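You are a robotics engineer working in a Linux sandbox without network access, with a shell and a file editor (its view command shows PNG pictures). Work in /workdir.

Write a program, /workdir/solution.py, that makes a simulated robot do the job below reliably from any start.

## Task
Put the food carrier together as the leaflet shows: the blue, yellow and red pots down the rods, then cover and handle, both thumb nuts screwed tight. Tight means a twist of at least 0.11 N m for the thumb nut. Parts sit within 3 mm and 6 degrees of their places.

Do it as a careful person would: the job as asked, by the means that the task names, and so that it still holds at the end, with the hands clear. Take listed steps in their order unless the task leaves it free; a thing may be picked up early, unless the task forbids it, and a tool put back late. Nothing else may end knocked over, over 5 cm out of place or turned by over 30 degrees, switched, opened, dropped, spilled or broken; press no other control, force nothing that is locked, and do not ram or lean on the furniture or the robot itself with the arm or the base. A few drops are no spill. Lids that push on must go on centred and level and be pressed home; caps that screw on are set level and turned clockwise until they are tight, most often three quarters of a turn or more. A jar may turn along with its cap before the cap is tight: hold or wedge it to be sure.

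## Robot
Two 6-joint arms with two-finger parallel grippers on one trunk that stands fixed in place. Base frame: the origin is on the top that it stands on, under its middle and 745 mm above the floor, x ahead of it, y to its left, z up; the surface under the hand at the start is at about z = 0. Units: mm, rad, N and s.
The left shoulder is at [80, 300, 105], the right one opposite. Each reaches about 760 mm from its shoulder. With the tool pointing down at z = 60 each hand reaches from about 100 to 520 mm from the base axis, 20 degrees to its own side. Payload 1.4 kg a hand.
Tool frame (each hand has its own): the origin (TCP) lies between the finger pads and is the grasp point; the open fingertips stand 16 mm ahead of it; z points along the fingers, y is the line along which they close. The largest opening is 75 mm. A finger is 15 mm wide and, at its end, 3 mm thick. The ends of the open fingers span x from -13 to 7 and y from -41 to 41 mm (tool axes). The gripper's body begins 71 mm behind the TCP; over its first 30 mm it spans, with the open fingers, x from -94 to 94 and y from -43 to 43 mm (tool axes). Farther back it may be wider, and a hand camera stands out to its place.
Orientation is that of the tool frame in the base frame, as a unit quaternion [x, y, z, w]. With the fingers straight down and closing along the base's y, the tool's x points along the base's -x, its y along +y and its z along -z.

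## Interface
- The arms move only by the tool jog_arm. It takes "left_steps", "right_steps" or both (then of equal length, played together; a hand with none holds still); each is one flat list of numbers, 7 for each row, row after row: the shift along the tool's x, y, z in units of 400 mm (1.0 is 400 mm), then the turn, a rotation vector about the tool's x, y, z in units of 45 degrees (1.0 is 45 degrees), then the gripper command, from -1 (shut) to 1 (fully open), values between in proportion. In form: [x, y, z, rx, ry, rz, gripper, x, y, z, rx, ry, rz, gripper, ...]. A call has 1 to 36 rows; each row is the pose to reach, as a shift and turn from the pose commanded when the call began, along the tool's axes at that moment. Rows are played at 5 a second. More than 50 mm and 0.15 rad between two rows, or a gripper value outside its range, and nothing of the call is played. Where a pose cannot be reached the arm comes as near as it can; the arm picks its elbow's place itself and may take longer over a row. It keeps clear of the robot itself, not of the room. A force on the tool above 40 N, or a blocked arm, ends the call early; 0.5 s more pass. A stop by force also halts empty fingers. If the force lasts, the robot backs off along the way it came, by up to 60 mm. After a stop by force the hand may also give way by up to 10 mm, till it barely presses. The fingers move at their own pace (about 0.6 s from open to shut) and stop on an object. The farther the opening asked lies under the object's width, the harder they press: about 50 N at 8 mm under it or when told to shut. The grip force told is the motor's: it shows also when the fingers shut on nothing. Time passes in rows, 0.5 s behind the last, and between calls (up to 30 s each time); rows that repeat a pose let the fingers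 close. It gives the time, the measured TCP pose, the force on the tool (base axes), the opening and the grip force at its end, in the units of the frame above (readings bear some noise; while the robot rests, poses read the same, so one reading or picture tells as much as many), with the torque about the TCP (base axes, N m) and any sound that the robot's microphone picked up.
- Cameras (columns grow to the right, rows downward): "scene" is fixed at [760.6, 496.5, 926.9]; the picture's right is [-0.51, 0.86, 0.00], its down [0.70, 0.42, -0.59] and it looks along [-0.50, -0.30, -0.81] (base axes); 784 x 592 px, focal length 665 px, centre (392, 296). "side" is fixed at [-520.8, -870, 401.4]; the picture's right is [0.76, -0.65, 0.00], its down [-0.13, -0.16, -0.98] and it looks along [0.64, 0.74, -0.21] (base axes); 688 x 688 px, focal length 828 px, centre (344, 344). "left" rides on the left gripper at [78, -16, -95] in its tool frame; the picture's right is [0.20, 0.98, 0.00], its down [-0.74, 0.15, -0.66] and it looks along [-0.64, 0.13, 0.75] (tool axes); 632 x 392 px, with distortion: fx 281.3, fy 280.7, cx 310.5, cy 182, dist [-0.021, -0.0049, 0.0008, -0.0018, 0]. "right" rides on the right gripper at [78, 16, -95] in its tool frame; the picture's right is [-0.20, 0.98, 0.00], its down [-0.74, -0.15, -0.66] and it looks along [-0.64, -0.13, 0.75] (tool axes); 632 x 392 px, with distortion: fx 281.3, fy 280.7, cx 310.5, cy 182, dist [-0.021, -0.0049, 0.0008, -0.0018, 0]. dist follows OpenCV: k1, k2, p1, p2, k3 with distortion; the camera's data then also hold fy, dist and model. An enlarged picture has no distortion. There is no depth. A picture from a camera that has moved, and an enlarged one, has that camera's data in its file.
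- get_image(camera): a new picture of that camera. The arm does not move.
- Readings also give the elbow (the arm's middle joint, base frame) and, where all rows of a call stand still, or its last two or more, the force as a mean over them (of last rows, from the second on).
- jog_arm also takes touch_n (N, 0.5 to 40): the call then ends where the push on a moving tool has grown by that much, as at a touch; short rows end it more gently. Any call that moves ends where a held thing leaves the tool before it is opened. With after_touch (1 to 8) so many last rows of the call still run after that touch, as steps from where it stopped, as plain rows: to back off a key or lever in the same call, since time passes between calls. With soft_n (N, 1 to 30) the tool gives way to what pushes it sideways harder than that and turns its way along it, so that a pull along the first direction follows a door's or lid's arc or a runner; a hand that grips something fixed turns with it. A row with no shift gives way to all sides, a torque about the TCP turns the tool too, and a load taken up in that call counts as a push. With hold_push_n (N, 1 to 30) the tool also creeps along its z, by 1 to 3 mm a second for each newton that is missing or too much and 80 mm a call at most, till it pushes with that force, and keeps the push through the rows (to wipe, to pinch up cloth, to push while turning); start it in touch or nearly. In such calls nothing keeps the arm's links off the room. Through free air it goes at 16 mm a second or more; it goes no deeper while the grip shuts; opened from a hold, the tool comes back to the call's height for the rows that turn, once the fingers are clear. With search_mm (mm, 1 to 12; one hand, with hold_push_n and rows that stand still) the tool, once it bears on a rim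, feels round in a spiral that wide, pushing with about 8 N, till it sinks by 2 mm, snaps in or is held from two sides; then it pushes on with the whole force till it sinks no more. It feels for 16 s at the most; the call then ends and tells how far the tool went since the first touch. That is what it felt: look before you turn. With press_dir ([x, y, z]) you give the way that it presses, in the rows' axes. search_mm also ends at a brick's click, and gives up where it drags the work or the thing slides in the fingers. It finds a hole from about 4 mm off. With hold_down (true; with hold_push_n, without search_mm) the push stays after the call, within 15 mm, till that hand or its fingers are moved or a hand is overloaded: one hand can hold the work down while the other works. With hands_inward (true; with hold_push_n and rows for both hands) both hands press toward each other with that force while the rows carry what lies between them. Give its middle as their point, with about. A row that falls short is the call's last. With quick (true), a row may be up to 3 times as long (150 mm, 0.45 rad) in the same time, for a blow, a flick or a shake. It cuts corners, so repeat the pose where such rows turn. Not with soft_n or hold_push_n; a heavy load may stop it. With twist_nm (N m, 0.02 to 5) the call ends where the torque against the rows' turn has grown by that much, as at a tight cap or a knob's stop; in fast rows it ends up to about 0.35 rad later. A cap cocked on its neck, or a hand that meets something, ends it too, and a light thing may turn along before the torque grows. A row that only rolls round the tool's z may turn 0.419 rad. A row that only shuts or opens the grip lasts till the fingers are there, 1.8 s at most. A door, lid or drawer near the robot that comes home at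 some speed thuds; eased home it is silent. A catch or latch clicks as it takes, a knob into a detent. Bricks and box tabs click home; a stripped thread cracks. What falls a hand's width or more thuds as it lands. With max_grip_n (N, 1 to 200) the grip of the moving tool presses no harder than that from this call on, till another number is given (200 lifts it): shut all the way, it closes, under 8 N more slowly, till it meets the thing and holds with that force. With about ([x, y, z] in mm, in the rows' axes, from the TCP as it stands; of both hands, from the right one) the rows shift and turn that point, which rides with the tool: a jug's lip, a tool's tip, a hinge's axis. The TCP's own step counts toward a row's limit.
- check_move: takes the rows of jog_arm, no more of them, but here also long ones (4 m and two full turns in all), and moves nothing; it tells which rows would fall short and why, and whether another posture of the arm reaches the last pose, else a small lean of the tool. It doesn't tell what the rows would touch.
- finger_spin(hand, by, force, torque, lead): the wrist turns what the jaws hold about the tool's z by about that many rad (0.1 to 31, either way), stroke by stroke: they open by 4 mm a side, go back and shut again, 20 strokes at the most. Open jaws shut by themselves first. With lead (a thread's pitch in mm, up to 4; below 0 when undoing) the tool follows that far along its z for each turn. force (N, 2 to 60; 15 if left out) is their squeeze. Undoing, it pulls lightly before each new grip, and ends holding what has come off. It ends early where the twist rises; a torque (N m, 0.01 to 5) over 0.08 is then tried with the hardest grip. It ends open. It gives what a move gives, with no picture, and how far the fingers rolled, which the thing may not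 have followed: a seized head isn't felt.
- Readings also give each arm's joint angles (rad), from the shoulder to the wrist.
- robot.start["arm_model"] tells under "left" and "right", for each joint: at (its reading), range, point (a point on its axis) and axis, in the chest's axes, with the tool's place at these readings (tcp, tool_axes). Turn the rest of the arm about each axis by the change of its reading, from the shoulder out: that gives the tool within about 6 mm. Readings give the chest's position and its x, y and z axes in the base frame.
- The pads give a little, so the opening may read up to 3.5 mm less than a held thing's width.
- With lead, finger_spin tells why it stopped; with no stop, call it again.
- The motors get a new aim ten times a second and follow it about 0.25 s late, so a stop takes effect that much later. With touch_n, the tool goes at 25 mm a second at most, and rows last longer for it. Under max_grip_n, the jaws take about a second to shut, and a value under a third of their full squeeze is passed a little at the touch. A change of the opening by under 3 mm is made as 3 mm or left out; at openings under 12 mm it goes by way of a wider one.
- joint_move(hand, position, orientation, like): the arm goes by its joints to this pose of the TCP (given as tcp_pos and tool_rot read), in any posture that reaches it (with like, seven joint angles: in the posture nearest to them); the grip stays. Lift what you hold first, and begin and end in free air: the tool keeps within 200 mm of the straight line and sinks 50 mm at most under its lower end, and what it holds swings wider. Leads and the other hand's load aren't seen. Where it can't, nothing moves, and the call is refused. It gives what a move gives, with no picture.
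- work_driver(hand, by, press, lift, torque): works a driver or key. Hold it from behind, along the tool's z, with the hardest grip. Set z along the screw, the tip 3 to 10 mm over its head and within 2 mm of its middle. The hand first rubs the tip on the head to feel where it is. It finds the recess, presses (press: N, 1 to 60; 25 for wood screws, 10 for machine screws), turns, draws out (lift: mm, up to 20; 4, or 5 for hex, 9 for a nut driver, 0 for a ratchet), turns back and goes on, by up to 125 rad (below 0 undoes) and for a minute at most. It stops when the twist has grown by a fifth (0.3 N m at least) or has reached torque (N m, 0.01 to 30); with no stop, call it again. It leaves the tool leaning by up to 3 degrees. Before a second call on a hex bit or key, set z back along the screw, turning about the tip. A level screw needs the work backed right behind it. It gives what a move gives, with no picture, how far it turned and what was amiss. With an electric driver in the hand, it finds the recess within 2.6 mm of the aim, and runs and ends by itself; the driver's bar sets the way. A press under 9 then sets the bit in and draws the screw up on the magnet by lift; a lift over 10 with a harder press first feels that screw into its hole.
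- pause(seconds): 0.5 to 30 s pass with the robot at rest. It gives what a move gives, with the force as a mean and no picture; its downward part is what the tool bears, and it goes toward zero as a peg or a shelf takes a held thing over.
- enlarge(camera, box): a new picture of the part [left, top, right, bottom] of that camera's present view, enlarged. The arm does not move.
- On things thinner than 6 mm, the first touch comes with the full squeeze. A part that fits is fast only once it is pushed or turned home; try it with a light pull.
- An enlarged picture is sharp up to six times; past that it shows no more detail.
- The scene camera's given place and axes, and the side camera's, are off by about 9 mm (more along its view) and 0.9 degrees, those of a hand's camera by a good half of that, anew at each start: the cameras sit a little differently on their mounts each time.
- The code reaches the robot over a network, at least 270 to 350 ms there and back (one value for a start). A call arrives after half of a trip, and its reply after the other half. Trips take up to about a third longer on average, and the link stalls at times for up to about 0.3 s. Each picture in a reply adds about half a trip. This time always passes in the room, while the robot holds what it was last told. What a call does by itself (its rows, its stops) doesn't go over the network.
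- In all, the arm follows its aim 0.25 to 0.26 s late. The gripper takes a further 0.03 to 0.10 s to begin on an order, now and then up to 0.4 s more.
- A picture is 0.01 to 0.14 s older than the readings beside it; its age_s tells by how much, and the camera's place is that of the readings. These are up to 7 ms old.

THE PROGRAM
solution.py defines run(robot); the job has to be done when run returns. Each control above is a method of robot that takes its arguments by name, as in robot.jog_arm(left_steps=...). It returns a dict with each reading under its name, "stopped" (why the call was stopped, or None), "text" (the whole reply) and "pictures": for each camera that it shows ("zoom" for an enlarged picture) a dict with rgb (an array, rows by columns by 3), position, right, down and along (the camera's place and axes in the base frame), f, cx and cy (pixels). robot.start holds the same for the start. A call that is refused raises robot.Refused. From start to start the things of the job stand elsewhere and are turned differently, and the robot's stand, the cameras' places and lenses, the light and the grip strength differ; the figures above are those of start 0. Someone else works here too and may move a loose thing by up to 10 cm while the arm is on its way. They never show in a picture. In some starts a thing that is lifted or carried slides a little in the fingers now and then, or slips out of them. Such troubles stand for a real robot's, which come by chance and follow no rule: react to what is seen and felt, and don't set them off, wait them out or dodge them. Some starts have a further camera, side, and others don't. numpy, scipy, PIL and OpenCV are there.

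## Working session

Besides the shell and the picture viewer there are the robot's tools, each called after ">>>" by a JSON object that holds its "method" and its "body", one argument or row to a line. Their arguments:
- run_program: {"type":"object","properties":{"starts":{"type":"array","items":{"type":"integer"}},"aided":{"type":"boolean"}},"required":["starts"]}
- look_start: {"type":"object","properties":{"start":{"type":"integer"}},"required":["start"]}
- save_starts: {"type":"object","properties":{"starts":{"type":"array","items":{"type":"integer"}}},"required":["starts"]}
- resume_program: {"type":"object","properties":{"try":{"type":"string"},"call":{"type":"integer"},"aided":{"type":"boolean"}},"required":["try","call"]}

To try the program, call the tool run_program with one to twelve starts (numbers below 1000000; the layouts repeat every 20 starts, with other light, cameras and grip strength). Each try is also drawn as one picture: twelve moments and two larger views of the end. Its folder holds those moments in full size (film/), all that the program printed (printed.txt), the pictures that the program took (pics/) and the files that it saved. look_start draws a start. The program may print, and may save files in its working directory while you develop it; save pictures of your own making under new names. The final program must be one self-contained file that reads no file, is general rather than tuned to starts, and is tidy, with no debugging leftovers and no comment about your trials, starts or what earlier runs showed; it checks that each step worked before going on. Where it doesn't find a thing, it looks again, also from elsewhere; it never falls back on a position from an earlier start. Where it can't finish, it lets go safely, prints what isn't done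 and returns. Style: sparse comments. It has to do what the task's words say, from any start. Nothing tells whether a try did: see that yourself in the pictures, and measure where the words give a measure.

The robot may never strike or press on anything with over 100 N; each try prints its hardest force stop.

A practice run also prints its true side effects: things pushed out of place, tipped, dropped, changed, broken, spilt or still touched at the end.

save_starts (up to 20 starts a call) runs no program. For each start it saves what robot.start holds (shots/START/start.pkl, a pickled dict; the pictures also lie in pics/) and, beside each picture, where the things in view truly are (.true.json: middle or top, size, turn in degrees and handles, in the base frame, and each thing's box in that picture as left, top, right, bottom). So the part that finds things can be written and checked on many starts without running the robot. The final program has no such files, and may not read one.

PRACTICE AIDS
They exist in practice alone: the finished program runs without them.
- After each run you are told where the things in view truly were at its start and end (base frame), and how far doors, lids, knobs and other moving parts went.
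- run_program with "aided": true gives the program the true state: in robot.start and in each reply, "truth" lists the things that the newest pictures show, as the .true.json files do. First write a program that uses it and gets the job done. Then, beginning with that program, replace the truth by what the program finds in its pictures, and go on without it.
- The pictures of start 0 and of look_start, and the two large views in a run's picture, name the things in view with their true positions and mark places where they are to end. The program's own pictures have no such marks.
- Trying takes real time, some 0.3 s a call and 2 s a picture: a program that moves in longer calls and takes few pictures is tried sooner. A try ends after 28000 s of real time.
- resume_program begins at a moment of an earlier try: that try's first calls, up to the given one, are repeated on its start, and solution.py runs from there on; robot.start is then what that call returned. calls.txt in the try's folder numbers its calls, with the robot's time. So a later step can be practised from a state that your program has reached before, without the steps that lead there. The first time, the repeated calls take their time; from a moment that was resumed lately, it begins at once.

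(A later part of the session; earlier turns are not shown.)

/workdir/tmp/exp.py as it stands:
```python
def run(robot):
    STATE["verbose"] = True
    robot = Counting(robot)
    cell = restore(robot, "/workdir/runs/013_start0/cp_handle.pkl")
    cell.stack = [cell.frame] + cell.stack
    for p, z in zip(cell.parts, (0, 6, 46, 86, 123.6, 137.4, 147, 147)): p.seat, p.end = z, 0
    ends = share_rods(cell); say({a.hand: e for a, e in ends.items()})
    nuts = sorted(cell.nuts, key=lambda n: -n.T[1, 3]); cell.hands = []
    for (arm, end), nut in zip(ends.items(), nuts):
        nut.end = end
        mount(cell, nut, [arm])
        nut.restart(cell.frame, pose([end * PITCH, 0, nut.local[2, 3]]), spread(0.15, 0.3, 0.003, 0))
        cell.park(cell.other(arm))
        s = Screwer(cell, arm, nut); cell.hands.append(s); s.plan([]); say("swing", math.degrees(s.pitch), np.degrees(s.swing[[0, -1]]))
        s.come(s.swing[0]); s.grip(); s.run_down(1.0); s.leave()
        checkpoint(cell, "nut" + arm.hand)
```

```bash
cd /workdir && wc -l src/*.py tmp/hooks.py tmp/exp.py && tail -c 5000 runs/020_start0/printed.txt
```

```text
  144 src/a_base.py
  304 src/b_see.py
  158 src/c_parts.py
  272 src/d_belief.py
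  202 src/e_cell.py
  100 src/f_find.py
  411 src/g_job.py
   93 tmp/hooks.py
   16 tmp/exp.py
 1700 total
rr [-1.94  0.18 -2.15] dq [-0.02 -0.09  0.3   0.32 -0.21  0.14] sag [-0.27  0.14 -0.25 -0.23 -0.02  0.54] F [ 0.8 -1.5  1.1] 74.6
  865    move left 13 err [ 0.3   0.38 -1.14] dq [ 0.12  0.03  0.26 -0.25  0.08  0.07] sag [-0.33  0.13 -0.38 -0.11 -0.06  0.5 ] F [-1.7  0.  -1. ] 74.6
  870    move left 13 err [-1.61 -0.85  0.46] dq [-0.13 -0.15 -0.14  0.42 -0.04 -0.04] sag [-0.26  0.2  -0.31 -0.32 -0.04  0.52] F [-1.4  0.2 -3.9] 74.6
  875    move right 17 err [ 1.36 -0.93  0.13] dq [-0.41 -0.15  0.15 -0.29 -0.1  -0.15] sag [ 0.17 -0.08  0.06 -0.11 -0.06  0.1 ] F [1.3 1.4 1.8] 43.9
  881    move right 17 err [ 0.6   1.59 -0.68] dq [ 0.06 -0.01  0.17 -0.12 -0.53 -0.12] sag [ 0.14 -0.07 -0.02 -0.05  0.2   0.16] F [ 0.   0.  -0.4] 43.9
  885    move left 14 err [ 1.27 -2.31  1.46] dq [-0.79 -0.   -0.27 -0.14 -0.2  -0.63] sag [ 0.13  0.21 -0.18 -0.25  0.06  0.83] F [1.5 0.3 0.2] 74.6
  890    move left 15 err [ 0.65  2.22 -1.82] dq [ 0.4   0.35  0.13 -0.11 -0.06  0.26] sag [-0.07  0.03 -0.24 -0.19  0.09  0.7 ] F [ 2.7 -1.3  2.9] 74.6
  893    move left 11 err [-2.48  0.73 -1.36] dq [ 0.55 -0.18  0.42 -0.12  0.33  0.45] sag [-0.35  0.12 -0.45 -0.13 -0.08  0.48] F [-2.1 -2.4 -2.6] 74.6
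  898    move left 11 err [-0.86 -1.26 -0.99] dq [-0.37 -0.18  0.25  0.09 -0.2  -0.16] sag [-0.16  0.21 -0.58 -0.18  0.02  0.56] F [-0.1  0.  -1.4] 74.6
  902    move right 14 err [-0.13 -0.98 -0.5 ] dq [ 0.01 -0.19  0.22 -0.07  0.31  0.01] sag [ 0.14  0.02 -0.13 -0.01  0.05  0.16] F [0.6 0.  0.7] 43.9
  906    move right 14 err [0.62 0.17 0.48] dq [-0.21  0.01 -0.05 -0.12 -0.4  -0.06] sag [ 0.24  0.02 -0.11  0.05  0.25  0.18] F [ 0.   0.8 -0.8] 43.9
  910    move right 12 err [0.59 0.14 0.08] dq [ 0.47 -0.02 -0.07 -0.1   0.58  0.33] sag [ 0.    0.03 -0.07  0.1  -0.04  0.02] F [-0.6  0.6 -1. ] 43.9
  914    move right 12 err [-0.39  0.44  1.03] dq [ 0.29 -0.21 -0.06  0.    0.3   0.18] sag [-0.14  0.14 -0.05  0.1  -0.19 -0.07] F [-1.9 -0.1 -1.5] 43.9
first thumb nut: cannot find the first thumb nut
  921    move left 2 err [0.93 0.82 1.43] dq [ 0.22  0.34 -0.51  0.14  0.15  0.16] sag [-0.27  0.04 -0.32 -0.25 -0.05  0.48] F [-1.   0.  -1.2] 74.6
  922    move right 2 err [ 0.65 -0.23 -0.55] dq [-0.18  0.21 -0.02 -0.03 -0.3  -0.33] sag [-0.05  0.03 -0.05  0.1  -0.04  0.09] F [ 0.4  0.5 -0.6] 55.1
  927    move left 11 err [ 1.17 -1.06  1.42] dq [-0.02 -0.09 -0.18 -0.29  0.08 -0.22] sag [-0.26  0.09 -0.23 -0.1  -0.09  0.59] F [ 1.6 -0.7  3.5] 74.6
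  931    move left 11 err [-2.63  0.18  2.08] dq [ 0.04 -0.61 -0.07  0.25 -0.18  0.15] sag [-0.28  0.39 -0.19 -0.23 -0.    0.52] F [-0.1  0.  -0.3] 74.6
  935    move left 10 err [ 0.35  0.75 -1.82] dq [ 0.31  0.22  0.22 -0.26  0.32  0.29] sag [-0.44  0.28 -0.31 -0.1  -0.16  0.37] F [-0.6 -0.3  0.2] 74.6
  938    move left 9 err [-0.9   0.25 -0.63] dq [-0.04 -0.13  0.16  0.07 -0.22 -0.01] sag [-0.42  0.35 -0.39 -0.13 -0.05  0.37] F [-1.1  0.7 -2.2] 74.6
  944    move right 21 err [-0.9  -0.44 -0.73] dq [-0.15  0.04  0.1   0.17 -0.18 -0.05] sag [ 0.02  0.01 -0.09  0.02  0.05  0.12] F [-0.5 -0.8 -1.8] 55.1
  950    move right 21 err [-1.18  0.7   1.02] dq [ 0.3   0.08 -0.42  0.56  0.26  0.01] sag [-0.13 -0.03  0.11 -0.26 -0.08  0.11] F [-0.7  0.1 -0.6] 55.1
  954    move left 11 err [ 0.88 -0.21 -1.16] dq [-0.14  0.38  0.07 -0.13  0.09  0.12] sag [-0.35  0.16 -0.42 -0.07 -0.1   0.32] F [0.9 0.4 0.5] 74.6
  958    move left 11 err [-0.71 -0.56 -0.22] dq [-0.08 -0.2   0.15  0.03 -0.02 -0.14] sag [-0.31  0.25 -0.5  -0.08 -0.09  0.39] F [0.1 1.5 0.7] 74.6
  962    move left 12 err [-1.26  0.28 -0.14] dq [ 0.11  0.05 -0.08  0.26 -0.1   0.27] sag [-0.36  0.23 -0.46 -0.21 -0.04  0.25] F [ 0.2 -0.4 -2.2] 74.6
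  966    move left 12 err [ 0.5  -0.19  0.62] dq [ 0.04  0.1  -0.17  0.02  0.11 -0.18] sag [-0.38  0.18 -0.37 -0.22 -0.09  0.34] F [1.1 2.2 1.8] 74.6
  971    move right 20 err [ 1.    0.35 -0.46] dq [-0.23  0.36 -0.27  0.06 -0.19  0.09] sag [-0.01 -0.21  0.25 -0.29  0.01  0.06] F [ 0.7 -0.2  0.2] 55.1
  977    move right 20 err [ 0.89  0.22 -0.1 ] dq [ 0.16  0.1   0.   -0.14  0.08  0.07] sag [-0.09 -0.26  0.25 -0.22 -0.03  0.03] F [0.3 0.9 1.8] 55.1
  981    move right 12 err [ 0.73 -0.81 -0.43] dq [-0.11  0.02  0.09 -0.27  0.04 -0.05] sag [-0.04 -0.27  0.2  -0.09 -0.05  0.05] F [-0.3 -0.1 -1.1] 55.1
  985    move right 12 err [-1.27  0.13 -0.88] dq [-0.15 -0.24  0.28  0.06 -0.16 -0.11] sag [ 0.04 -0.15  0.06 -0.12  0.03  0.11] F [ 0.3  0.1 -0.3] 55.1
first thumb nut: cannot find the first thumb nut
Traceback (most recent call last):
  File "solution.py", line 1695, in run
    mount(cell, nut, [arm])
    ~~~~~^^^^^^^^^^^^^^^^^^
  File "solution.py", line 1449, in mount
    raise Trouble(f"the {part.name} is not in its place")
<run_path>.Trouble: the first thumb nut is not in its place
```

```bash
cd /workdir && cat src/a_base.py src/b_see.py src/c_parts.py
```

```text
import functools
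import math

import cv2
import numpy as np
from scipy import ndimage
from scipy.linalg import block_diag
from scipy.spatial import ConvexHull
from scipy.spatial.distance import cdist
from scipy.spatial.transform import Rotation

UP = np.array([0.0, 0.0, 1.0])
SIDE = {"left": 1, "right": -1}
OTHER = {"left": "right", "right": "left"}
JOINT_LOW = np.array([-2.583, -1.535, 0.035, -1.535, -1.535, -2.059])
JOINT_HIGH = np.array([2.583, 2.059, 3.054, 1.535, 1.535, 2.059])


# ---------------------------------------------------------------- geometry

def turn(v):
    return cv2.Rodrigues(np.asarray(v, float))[0]


def rotvec(R):
    return Rotation.from_matrix(R).as_rotvec()


def rx(a):
    c, s = math.cos(a), math.sin(a)
    return np.array([[1, 0, 0], [0, c, -s], [0, s, c]])


def ry(a):
    c, s = math.cos(a), math.sin(a)
    return np.array([[c, 0, s], [0, 1, 0], [-s, 0, c]])


def rz(a):
    c, s = math.cos(a), math.sin(a)
    return np.array([[c, -s, 0], [s, c, 0], [0, 0, 1]])


def pose(p=(0, 0, 0), R=None):
    T = np.eye(4)
    T[:3, 3] = p
    if R is not None:
        T[:3, :3] = R
    return T


def inv(T):
    return pose(-T[:3, :3].T @ T[:3, 3], T[:3, :3].T)


def at(T, p):
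    return np.asarray(p, float) @ T[:3, :3].T + T[:3, 3]


def shifted(T, d):
    return pose(T[:3, 3] + d, T[:3, :3])


def turned(T, v, about):
    R = turn(v)
    return pose(about + R @ (T[:3, 3] - about), R @ T[:3, :3])


def blend(A, B, t):
    R = A[:3, :3] @ turn(t * rotvec(A[:3, :3].T @ B[:3, :3]))
    return pose(A[:3, 3] + t * (B[:3, 3] - A[:3, 3]), R)


def gap(A, B):
    return norm(A[:3, 3] - B[:3, 3]), norm(rotvec(A[:3, :3].T @ B[:3, :3]))


def carry(r):
    """Turns a small shift and turn about a point into the same motion about the point r beyond it."""
    M = np.eye(6)
    M[:3, 3:] = np.cross(r, np.eye(3))
    return M


def norm(v):
    return float(np.linalg.norm(v))


def unit(v):
    return np.asarray(v, float) / norm(v)


def wrap(a, period=2 * math.pi):
    return (a + period / 2) % period - period / 2


def yaw_of(T):
    return math.atan2(T[1, 0], T[0, 0])


def tilt_of(T):
    return math.acos(min(1.0, T[2, 2]))


# -------------------------------------------------------------- kinematics
# Joints: base yaw, shoulder, elbow, wrist pitch, wrist yaw, roll; the same signs for both arms.

def links(hand, q):
    frames = [pose([60, 300 * SIDE[hand], 105], rz(q[0]))]
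    for offset, R in (([20, 0, 0], ry(q[1])), ([0, 0, 264], ry(q[2])), ([-60, 0, 245], ry(q[3])),
                      ([0, 0, 74.1], rx(q[4])), ([0, 0, 0], rz(q[5])), ([44, 0, 166.25], None)):
        frames.append(frames[-1] @ pose(offset, R))
    return frames


def forward(hand, q):
    return links(hand, q)[-1]


def inverse(hand, T):
    """Joint angles for a tool pose, regardless of their limits; None beyond the arm's length."""
    w = at(T, [-44, 0, -166.25]) - [60, 300 * SIDE[hand], 105]
    q0 = math.atan2(w[1], w[0])
    M = rz(-q0) @ T[:3, :3]
    q4 = -math.asin(max(-1.0, min(1.0, M[1, 2])))
    pitch = math.atan2(M[0, 2], M[2, 2]) % (2 * math.pi)
    q5 = math.atan2(M[1, 0], M[1, 1])
    r = math.hypot(w[0], w[1]) - 20 - 74.1 * math.sin(pitch)
    h = w[2] - 74.1 * math.cos(pitch)
    fore = math.hypot(60, 245)
    c = (r * r + h * h - 264 ** 2 - fore ** 2) / (2 * 264 * fore)
    if abs(c) > 1:
        return None
    bend = math.acos(c)
    q1 = math.atan2(r, h) - math.atan2(fore * math.sin(bend), 264 + fore * c)
    q2 = bend + math.atan2(60, 245)
    return np.array([q0, q1, q2, wrap(pitch - q1 - q2), q4, q5])


def slack(q):
    """How far a posture is from the nearest joint limit or from a stretched elbow."""
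    if q is None:
        return -1.0
    return float(min((q - JOINT_LOW).min(), (JOINT_HIGH - q).min(), q[2] - 0.55))


# ------------------------------------------------------------------ vision
# Parts are found by fitting the outlines of their models to colour edges.

ANY, DARK, LIGHT, GREY = range(4)


def hull(points, grow=0.0):
    planes = np.unique(ConvexHull(np.asarray(points, float)).equations.round(5), axis=0)
    planes[:, 3] -= grow
    return planes


def drum(x, r, z0, z1, sides=12):
    a = np.arange(sides) * 2 * math.pi / sides
    return [(x + r * math.cos(t), r * math.sin(t), z) for t in a for z in (z0, z1)]


def brick(xs, ys, zs):
    return [(x, y, z) for x in xs for y in ys for z in zs]


class Shape:
    """A model: outline samples, solids that hide things, upright posts to steer clear of, balls that fill it."""

    def __init__(self, plane=0.0, posts=(), balls=()):
        # Columns: centre, tangent, inward, tube radius, weight, look of the inner side, far side only.
        self.rows = np.zeros((0, 13))
        self.solids = []
        self.plane = plane
        self.posts = np.array(posts, float)
        self.balls = np.array(balls, float)

    def add(self, centres, tangents, inward, radius, weight, look, far=False):
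        n = len(centres)
        cols = [centres, np.broadcast_to(tangents, (n, 3)), np.broadcast_to(inward, (n, 3)),
                np.tile([radius, weight, look, far], (n, 1))]
        self.rows = np.vstack([self.rows, np.hstack(cols)])

    def ring(self, x, z, r, n, weight=1.0, look=ANY, tube=0.0, facing=0.0, span=math.pi, far=False):
        a = facing + span * ((np.arange(n) + 0.5) * 2 / n - 1)
        out = np.c_[np.cos(a), np.sin(a), 0 * a]
        for radius in ((tube, -tube) if tube and not far else (tube,)):
            self.add([x, 0, z] + r * out, np.cross(UP, out), -out, radius, weight, look, far)

    def line(self, a, b, n, weight=1.0, look=ANY, tube=0.0, inward=(0, 0, 0)):
        a, b = np.array(a, float), np.array(b, float)
        centres = a + np.outer((np.arange(n) + 0.5) / n, b - a)
        for radius in ((tube, -tube) if tube else (0.0,)):
            self.add(centres, unit(b - a), inward, radius, weight, look)

    def solid(self, points, grow=-0.4):
        self.solids.append(hull(points, grow))

    def blocks(self, T):
        return [(T, planes) for planes in self.solids]

    def outline(self, eye):
        """Points, tangents and inward directions of the outline as seen from eye (own frame)."""
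        c, t, inward, radius = self.rows[:, :3], self.rows[:, 3:6], self.rows[:, 6:9], self.rows[:, 9:10]
        v = eye - c
        v -= t * (v * t).sum(1, keepdims=True)
        d = np.linalg.norm(v, axis=1, keepdims=True) + 1e-9
        v /= d
        s = np.minimum(np.abs(radius) / d, 1.0)
        side = np.cross(t, v) * np.sign(radius)
        return c + np.abs(radius) * (side * np.sqrt(1 - s * s) + v * s), t, np.where(radius != 0, -side, inward)


def spread(xy, z, tilt, yaw):
    return np.diag(np.square([xy, xy, z, tilt, tilt, yaw]))


def nudge(T, d):
    return pose(T[:3, 3] + d[:3], turn(d[3:]) @ T[:3, :3])


def drift(T, start):
    return np.r_[T[:3, 3] - start[:3, 3], rotvec(T[:3, :3] @ start[:3, :3].T)]


def camera_pose(pic):
    u, _, vt = np.linalg.svd(np.c_[pic["right"], pic["down"], pic["along"]])
    return pose(pic["position"], u @ vt)


def colour_planes(rgb, blur):
    r, g, b = cv2.split(cv2.GaussianBlur(rgb.astype(np.float32), (0, 0), blur))
    return cv2.merge([(r + g + b) / 3, 1.1 * (r - b), 1.1 * (g - (r + b) / 2)])


def sample(image, uv):
    uv = uv.astype(np.float32)
    return cv2.remap(image, uv[..., 0], uv[..., 1], cv2.INTER_LINEAR, borderMode=cv2.BORDER_REPLICATE)


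class Lens:
    """A pinhole camera at pose T."""

    def __init__(self, pic):
        self.T = camera_pose(pic)
        self.f = np.array([pic["f"], pic.get("fy", pic["f"])], float)
        self.c = np.array([pic["cx"], pic["cy"]], float) - 0.5
        self.size = np.array(np.shape(pic["rgb"])[1::-1])

    def project(self, X):
        x = at(inv(self.T), X)
        z = np.maximum(x[..., 2:], 1.0)
        return x[..., :2] / z * self.f + self.c, z[..., 0]

    def shows(self, X, border=3):
        uv, depth = self.project(X)
        return (depth > 20) & (uv > border).all(-1) & (uv < self.size - 1 - border).all(-1)


class View(Lens):
    """An undistorted picture; blocks are convex solids that hide things in it."""

    def __init__(self, pic):
        super().__init__(pic)
        self.blocks = []
        self.rgb = np.asarray(pic["rgb"])
        self.image = colour_planes(self.rgb, 0.8)
        self.grain = float(np.median(np.linalg.norm(self.image[::4, 2:] - self.image[::4, :-2], axis=-1))) / 2


def hidden(X, eye, blocks):
    out = np.zeros(len(X), bool)
    for T, planes in blocks:
        back = inv(T)
        start = at(back, X) @ planes[:, :3].T + planes[:, 3]
        end = planes[:, :3] @ at(back, eye) + planes[:, 3]
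        t = start / np.where(start == end, 1e-9, start - end)
        enter = np.where(start > 0, np.where(end > 0, 2.0, t), 0.0).max(1)
        leave = np.where((start <= 0) & (end > 0), t, 1.0).min(1)
        out |= enter < leave
    return out


class Trace:
    """The visible outline of a shape at pose T in a view, and the edges found across it."""

    def __init__(self, view, shape, T):
        self.view, self.shape, self.T = view, shape, T
        eye = view.T[:3, 3]
        rows, local = shape.rows, at(inv(T), eye)
        P, t, inward = shape.outline(local)
        X, R = at(T, P), T[:3, :3]
        uv, depth = view.project(X)
        along = view.project(X + 0.1 * t @ R.T)[0] - uv
        length = np.linalg.norm(along, axis=1) + 1e-9
        along /= length[:, None]
        normal = np.c_[along[:, 1], -along[:, 0]]
        normal[((view.project(X + 0.1 * inward @ R.T)[0] - uv) * normal).sum(1) > 0] *= -1
        scale = view.f[0] / depth
        squash = np.minimum(length / (0.1 * scale), 1.0)
        keep = (squash > 0.2) & ((rows[:, 12] == 0) | (((local - P) * rows[:, 6:9]).sum(1) > 0))
        keep[keep] = ~hidden(X[keep], eye, shape.blocks(T))
        whole = rows[keep, 10].sum()
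        keep &= view.shows(X)
        keep[keep] = ~hidden(X[keep], eye, view.blocks)
        self.index = np.flatnonzero(keep)
        self.share = rows[keep, 10].sum() / (whole + 1e-9)
        self.P, self.uv, self.along, self.normal = P[keep], uv[keep], along[keep], normal[keep]
        self.scale = scale[keep]
        self.weight = rows[keep, 10] * squash[keep]
        self.look = rows[keep, 11]
        self.match = np.zeros(len(self.P))

    def response(self, grad, level, grain):
        """Edge strength from the colour change going outward, by the look that the inner side should have."""
        look = self.look.reshape((-1,) + (1,) * (grad.ndim - 2))
        size = np.sqrt(np.maximum((grad * grad).sum(-1) - 2.5 * grain * grain, 0))
        light = grad[..., 0]
        warmer = grad[..., 1] - light * level[..., 1] / (level[..., 0] + 5)
        size = np.select([look == DARK, look == LIGHT, look == GREY],
                         [np.where(light > 0, size, 0.25 * size), np.where(light < 0, size, 0.25 * size),
                          np.where(warmer > 0, size, 0.5 * size)], size)
        return size / (level[..., 0] + 25)

    def find_edges(self, reach):
        """Keeps the strongest few edges within reach (mm) of every sample."""
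        n = int(np.clip(reach * np.median(self.scale), 3, 40)) + 2
        across = np.arange(-n, n + 1)
        uv = self.uv[:, None] + across[None, :, None] * self.normal[:, None]
        profile = sum(sample(self.view.image, uv + k * self.along[:, None]) for k in (-1.5, 0, 1.5)) / 3
        s = self.response((profile[:, 2:] - profile[:, :-2]) / 2, profile[:, 1:-1], self.view.grain)
        a, b, c = s[:, :-2], s[:, 1:-1], s[:, 2:]
        peak = np.where((b > a) & (b >= c), b, 0.0)
        offset = across[2:-2] + np.clip(0.5 * (a - c) / np.minimum(a - 2 * b + c, -1e-9), -0.5, 0.5)
        best = np.argsort(-peak, axis=1)[:, :4]
        self.offset = np.take_along_axis(offset, best, 1)
        strength = np.take_along_axis(peak, best, 1)
        self.strength = strength ** 2 / (strength ** 2 + 0.025 ** 2) * np.sqrt(strength / (strength[:, :1] + 1e-9))

    def terms(self, blur):
        """Residuals (px), weights and gradients by the pose, edges being assigned within blur (mm)."""
        view = self.view
        X = at(self.T, self.P)
        uv, depth = view.project(X)
        miss = ((uv - self.uv) * self.normal).sum(1)[:, None] - self.offset
        sigma = np.hypot(blur * self.scale, 0.7)
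        p = self.strength * np.exp(-0.5 * (miss / sigma[:, None]) ** 2)
        total = p.sum(1) + 1e-9
        self.match = total / (total + 0.15)
        a = np.c_[self.normal * view.f, -(self.normal * (uv - view.c)).sum(1)] / depth[:, None] @ view.T[:3, :3].T
        noise = np.hypot(0.25 * self.scale, 0.8)
        return (p * miss).sum(1) / total, self.weight * self.match / noise ** 2, np.c_[a, np.cross(X - self.T[:3, 3], a)]

    def quality(self):
        return float((self.weight * self.match).sum() / (self.weight.sum() + 2.0))

    def shifts(self, reach, count):
        """The few shifts (px), up to reach, at which the outline matches the picture best."""
        step = max(1.0, reach / 22, 0.5 * np.median(self.scale))
        level = cv2.GaussianBlur(self.view.image, (0, 0), 0.6 * step)
        n = int(reach / step) + 1
        grid = step * np.stack(np.meshgrid(*[np.arange(-n, n + 1)] * 2), -1)
        uv = self.uv[:, None] + grid.reshape(1, -1, 2)
        y, x, base = (sample(im, uv) for im in (*np.gradient(level, axis=(0, 1)), level))
        across = self.response(x * self.normal[:, :1, None] + y * self.normal[:, 1:, None], base, 0.0)
        askew = np.linalg.norm(x * self.along[:, :1, None] + y * self.along[:, 1:, None], axis=-1)
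        s = np.maximum(across - 1.5 * askew / (base[..., 0] + 25), 0) * (0.5 + 0.5 * step)
        return [grid[k] for k in peaks((self.weight @ (s / (s + 0.04))).reshape(grid.shape[:2]), count)]


def peaks(score, count, apart=5):
    found = np.argwhere(score == ndimage.maximum_filter(score, apart))
    return [tuple(k) for k in found[np.argsort(-score[tuple(found.T)])][:count]]


def fit(view, shape, T, prior, cov, reach):
    """Moves the shape from T onto edges up to reach (mm) away, under a Gaussian prior; returns the last trace."""
    info = np.linalg.inv(cov)
    for r in [reach] + [r for r in (6.0, 3.0, 1.5) if r < reach * 0.7] + [0.8]:
        trace = Trace(view, shape, T)
        trace.cov, trace.surprise = cov, 0.0
        if len(trace.P) < 12:
            break
        trace.find_edges(1.5 * r)
        for blur in r * np.array([0.6, 0.5, 0.42, 0.35, 0.3, 0.25, 0.25]):
            miss, w, J = trace.terms(blur)
            w = w / (1 + blur * blur)
            H = info + J.T @ (J * w[:, None])
            trace.T = T = nudge(T, -np.linalg.solve(H, info @ drift(T, prior) + J.T @ (w * miss)))
        d = drift(T, prior)
        trace.cov, trace.surprise = np.linalg.inv(H), math.sqrt(d @ info @ d)
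    return trace


def lock(view, shape, T, cov):
    """The best fit of a shape that is expected at T with that covariance."""
    first = Trace(view, shape, T)
    if len(first.P) < 12:
        return fit(view, shape, T, T, cov, 1.0)
    middle = at(T, first.P).mean(0)
    lever = view.T[:3, :2].T @ carry(middle - T[:3, 3])[:3]
    sideways = lever @ cov @ lever.T
    wander = 3 * math.sqrt(np.linalg.eigvalsh(sideways)[-1])
    twist = 2.5 * math.sqrt(np.linalg.eigvalsh(cov[3:, 3:])[-1]) * np.linalg.norm(np.ptp(first.P, axis=0)) / 2
    if wander < 2.5:
        return fit(view, shape, T, T, cov, float(np.clip(wander + twist, 1.5, 8.0)))
    scale = np.median(first.scale)
    starts = [nudge(T, cov @ lever.T @ np.linalg.solve(sideways, shift / scale))
              for shift in first.shifts(wander * scale, 3)]
    fits = [fit(view, shape, start, T, cov, float(np.clip(twist, 2.5, 8.0))) for start in starts]
    return max(fits, key=lambda t: t.quality() - 0.003 * t.surprise ** 2)


def candidates(view, shape, z, low, high, count):
    """Likely poses of a shape that stands at height z between the corners low and high, best first."""
    step, half = 2.0, 45
    xs, ys = (np.arange(a - half * step, b + half * step, step) for a, b in zip(low, high))
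    X = np.stack(np.broadcast_arrays(xs[None], ys[:, None], z + shape.plane), -1)
    uv, depth = view.project(X)
    seen = view.shows(X)
    if not seen.any():
        return []
    flat = sample(colour_planes(view.rgb, max(0.6, 0.35 * step * view.f[0] / np.median(depth[seen]))), uv)
    gy, gx = np.gradient(flat, axis=(0, 1))
    power = (gx * gx + gy * gy).sum(-1) + (0.035 * (flat[..., 0] + 25)) ** 2
    field = [cv2.GaussianBlur(seen * g.sum(-1) / power, (0, 0), 0.7) for g in (gy * gy - gx * gx, -2 * gx * gy)]
    rows = shape.rows[(np.abs(shape.rows[:, 2] - shape.plane) < 5.5) & (np.abs(shape.rows[:, 5]) < 0.1)]
    yaws = np.radians(np.arange(0, 180, 5) if np.ptp(rows[:, 0]) > 40 else [0])
    scores = []
    for yaw in yaws:
        x, y = np.round(rows[:, :3] @ rz(yaw).T / step + half).astype(int).T[:2]
        angle = 2 * (np.arctan2(rows[:, 4], rows[:, 3]) + yaw)
        score = 0
        for channel, wave in zip(field, (np.cos(angle), np.sin(angle))):
            stamp = np.zeros((2 * half + 1,) * 2, np.float32)
            np.add.at(stamp, (y, x), wave * rows[:, 10] / rows[:, 10].sum())
            score = score + cv2.matchTemplate(channel.astype(np.float32), stamp, cv2.TM_CCORR)
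        scores.append(score)
    best = np.argmax(scores, 0)
    return [pose([xs[j + half], ys[i + half], z], rz(yaws[best[i, j]])) for i, j in peaks(np.max(scores, 0), count, 11)]


def colour(trace, points):
    """The median colour of those points of a fitted shape that are in sight; black if there are too few."""
    view, X = trace.view, at(trace.T, points)
    X = X[view.shows(X) & ~hidden(X, view.T[:3, 3], trace.shape.blocks(trace.T) + view.blocks)]
    return np.median(sample(view.rgb, view.project(X)[0][None])[0], 0) + 3.0 if len(X) > 2 else np.ones(3)


# ------------------------------------------------------------ part models
# Each in its own frame: z up from its underside, x along the line of the two rods.

PITCH = 72.0
ROD_TOP = 153.0
TRAY = 5.0
TRAY_RIM = 12.0


def add_lugs(s, z0, z1):
    for k, facing in ((1, 0.0), (-1, math.pi)):
        x = k * PITCH
        s.ring(x, z1, 8.5, 18, 1.0, GREY, facing=facing, span=2.3)
        s.ring(x, z1, 3.9, 12)
        s.ring(x, z0, 8.5, 14, 0.4, facing=facing, span=2.3)
        s.line((x, 0, z0), (x, 0, z1), 4, 0.5, tube=8.5)
        s.solid(drum(x, 8.5, z0, z1))


def round_posts(radius, top, lug_top):
    return [(0, 0, top, radius)] + [(k * PITCH, 0, lug_top, 8.5) for k in (1, -1)]


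def round_balls(z, r, lug_z):
    return ([(x, y, z, r) for x, y, _ in drum(0, 61 - r, 0, 0, 10)[::2] + [(0, 0, 0)]]
            + [(k * PITCH, 0, lug_z, 10) for k in (1, -1)])


def pot_shape():
    s = Shape(41.0, round_posts(61, 43, 39.3), round_balls(21, 25, 33))
    s.ring(0, 42.0, 59.27, 90, 0.8, DARK, tube=0.98)
    s.line((0, 0, 6), (0, 0, 38), 10, 0.6, tube=59.95)
    s.ring(0, 4.6, 59.95, 70, 0.4)
    add_lugs(s, 27.3, 39.3)
    s.solid(drum(0, 60, 4.2, 40.6, 24))
    return s


def cover_shape():
    s = Shape(10.0, round_posts(61, 9, 14.1) + [(0, 0, 29, 12)], round_balls(10, 16, 10))
    s.ring(0, 9.0, 60.25, 100, 1.0, LIGHT)
    add_lugs(s, 6.1, 14.1)
    s.line((0, 0, 17), (0, 0, 26), 4, 1.0, DARK, tube=11.7)
    s.ring(0, 26.3, 9.1, 24, 1.0, DARK, tube=2.6, far=True)
    s.ring(0, 16.0, 11.7, 20, 0.3, DARK)
    s.ring(0, 9.0, 8.6, 16, 0.5, DARK)
    s.solid(drum(0, 60, 4, 9, 24))
    s.solid(drum(0, 11.5, 16, 26.3, 16) + drum(0, 9, 28, 29, 16))
    s.solid(drum(0, 8.6, 8, 18))
    for k in (1, -1):
        s.solid(brick((k * 56, k * 64), (-5, 5), (6, 13)), 0.5)
    return s


def handle_shape():
    posts = [(k * 33.5, y, 54, 2.5) for k in (1, -1) for y in (-9, -4.5, 0, 4.5, 9)]
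    posts += [(x, 0, 54, 8.5) for x in (-24, -12, 0, 12, 24)] + [(x, 0, 4, 11.8) for x in (-72, -60, -46, 46, 60, 72)]
    s = Shape(4.0, posts, [(x, 0, 6, 13) for x in (-72, -54, -36, 36, 54, 72)] + [(x, 0, 40, 18) for x in (-25, 0, 25)])
    for k, facing in ((1, 0.0), (-1, math.pi)):
        x, outer, inner = k * PITCH, k * 34.7, k * 32.2
        s.ring(x, 4, 11.8, 16, 1.0, GREY, facing=facing, span=math.pi / 2)
        s.ring(x, 0, 11.8, 16, 0.3, facing=facing, span=math.pi / 2)
        s.ring(x, 4, 3.85, 12)
        for j in (1, -1):
            s.line((outer, j * 11, 4), (x, j * 11, 4), 10, 1.0, GREY, inward=(0, -j, 0))
            for side in (outer, inner):
                s.line((side, j * 11, 4), (side, j * 11, 54), 12, 0.5)
        for side in (outer, inner):
            s.line((side, -11, 54), (side, 11, 54), 8, 0.7)
        s.solid(brick((inner, outer), (-11, 11), (0, 54)))
        s.solid(brick((inner,), (-11, 11), (0, 4)) + drum(x, 11.3, 0, 4))
    s.line((-30, 0, 45.2), (30, 0, 45.2), 18, 1.0, tube=8.2)
    s.solid([(z, y, 45.2 + x) for x, y, z in drum(0, 8.2, -33, 33)])
    return s


def frame_shape():
    s = Shape(6.0, round_posts(58, 6, 6) + [(k * PITCH, 0, ROD_TOP, 3) for k in (1, -1)])
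    for facing in (math.pi / 2, -math.pi / 2):
        s.ring(0, 6, 57.95, 45, 1.0, GREY, facing=facing, span=1.4)
        s.ring(0, 0, 57.95, 45, 0.25, facing=facing, span=1.4)
    for k in (1, -1):
        x = k * PITCH
        for j in (1, -1):
            s.line((k * 58, j * 9, 5.5), (k * 81, j * 9, 5.5), 7, 1.0, GREY, inward=(0, -j, 0))
        s.line((k * 81, -9, 5.5), (k * 81, 9, 5.5), 6, 1.0, GREY, inward=(-k, 0, 0))
        s.line((x, 0, 8), (x, 0, 138), 34, 0.6, tube=2.92)
        s.line((x, 0, 138), (x, 0, 151), 7, 1.5, tube=2.84)
        s.ring(x, ROD_TOP, 2.0, 10, 1.2)
        s.solid(drum(x, 2.6, 4, 151, 8) + drum(x, 1.7, 152, 152.7, 8), -0.2)
    s.solid(drum(0, 58, 0, 6, 24))
    s.solid(brick((-81, 81), (-9, 9), (0, 5.5)))
    return s


def nut_shape():
    s = Shape(16.0, [(0, 0, 16, 13)], [(0, 0, 9, 14)])
    s.ring(0, 16, 3.2, 12, 1.5, DARK)
    s.ring(0, 16, 12.0, 30)
    s.ring(0, 5.1, 13.0, 30, 0.6)
    s.line((0, 0, 5.5), (0, 0, 14.5), 6, tube=13.05)
    s.solid(drum(0, 12.7, 5.1, 15, 16) + drum(0, 12, 15.5, 16, 16))
    return s


POT, COVER, HANDLE, FRAME, NUT = pot_shape(), cover_shape(), handle_shape(), frame_shape(), nut_shape()


def fingertip_shape(opening):
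    """The open fingers as the hand's own camera sees them, in the tool frame."""
    back = ((12, 2.85), (5, 4.1), (-3, 5.55), (-10, 6.8), (-15, 8.4), (-20, 10.55), (-26, 13.1))
    far = ((12, -7.3), (5, -13.6), (0, -17.7), (-10, -24.5), (-22, -32.9))
    s = Shape()
    for k in (1, -1):
        y = k * opening / 2
        for (z0, t0), (z1, t1) in zip(back, back[1:]):
            s.line((7.25, y + k * t0, z0), (7.25, y + k * t1, z1), 5, 1.0, DARK, inward=(0, -k, 0))
        for (z0, x0), (z1, x1) in zip(far, far[1:]):
            s.line((x0, y, z0), (x1, y, z1), 6, 1.0, DARK, inward=(0, k, 0))
        s.line((7, y + k * 0.5, 15.3), (7, y + k * 2, 15.3), 3, 3.0, DARK, inward=(0, 0, -1))
        s.solid([(x, y + k * t, z) for z, end, thick in ((12, -3, 1.5), (0, -12, 3.5), (-26, -30, 9))
                 for x in (end, 4.5) for t in (0.6, thick)], -0.5)
    return s


# Sections of a finger: z, x of its far edge, thickness. Its near edge is at x = 8.
FINGER = np.array([(16, -6, 2.5), (0, -22, 5.5), (-12, -35, 8), (-25, -50, 13), (-50, -90, 21), (-62, -97, 24)])


@functools.lru_cache(maxsize=None)
def hand_solids(side, opening):
    fingers = [[(x, k * (opening / 2 + y), z) for z, far, thick in part for x in (far, 8) for y in (0, thick)]
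               for k in (1, -1) for part in (FINGER[:3], FINGER[2:])]
    body = [brick((-94, 10), (-45, 45), (-100, -60)), drum(-44, 36, -200, -100)]
    camera = [brick((10, 92), (-16 * side - 12, -16 * side + 12), (-116, -92))]
    return [hull(points, 1.0) for points in fingers + body + camera]


@functools.lru_cache(maxsize=None)
def hand_balls(side, opening):
    balls = []
    for z in (14.5, 11, 6, 0, -7, -15, -24, -34, -45, -55):
        far, thick = (np.interp(-z, -FINGER[:, 0], FINGER[:, k]) for k in (1, 2))
        r = thick / 2
        for x in np.linspace(far + r, 8 - r, 4):
            balls += [(x, k * (opening / 2 + r), z, r) for k in (1, -1)]
    balls += [(-44 + x, y, -84, 20) for x, y, _ in drum(0, 32, 0, 0, 10)[::2]]
    balls += [(-44, 0, -120, 40), (-44, 0, -166, 45)]
    balls += [(x, -16 * side * x / 80, -102, r) for x, r in ((20, 16), (42, 16), (62, 16), (80, 22))]
    return np.array(balls, float)


# Balls along the upper arm, the forearm and the wrist, each with the index of its link.
LINK_BALLS = ([(1, (0, 0, z), 45) for z in range(0, 265, 44)]
              + [(2, (-60, 0, z), 42) for z in range(45, 246, 40)] + [(3, (0, 0, 40), 42)])
LINK_SOLIDS = [(1, hull(drum(0, 42, -30, 295))), (2, hull(drum(-60, 40, 10, 275))), (3, hull(drum(0, 42, 0, 105)))]
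```

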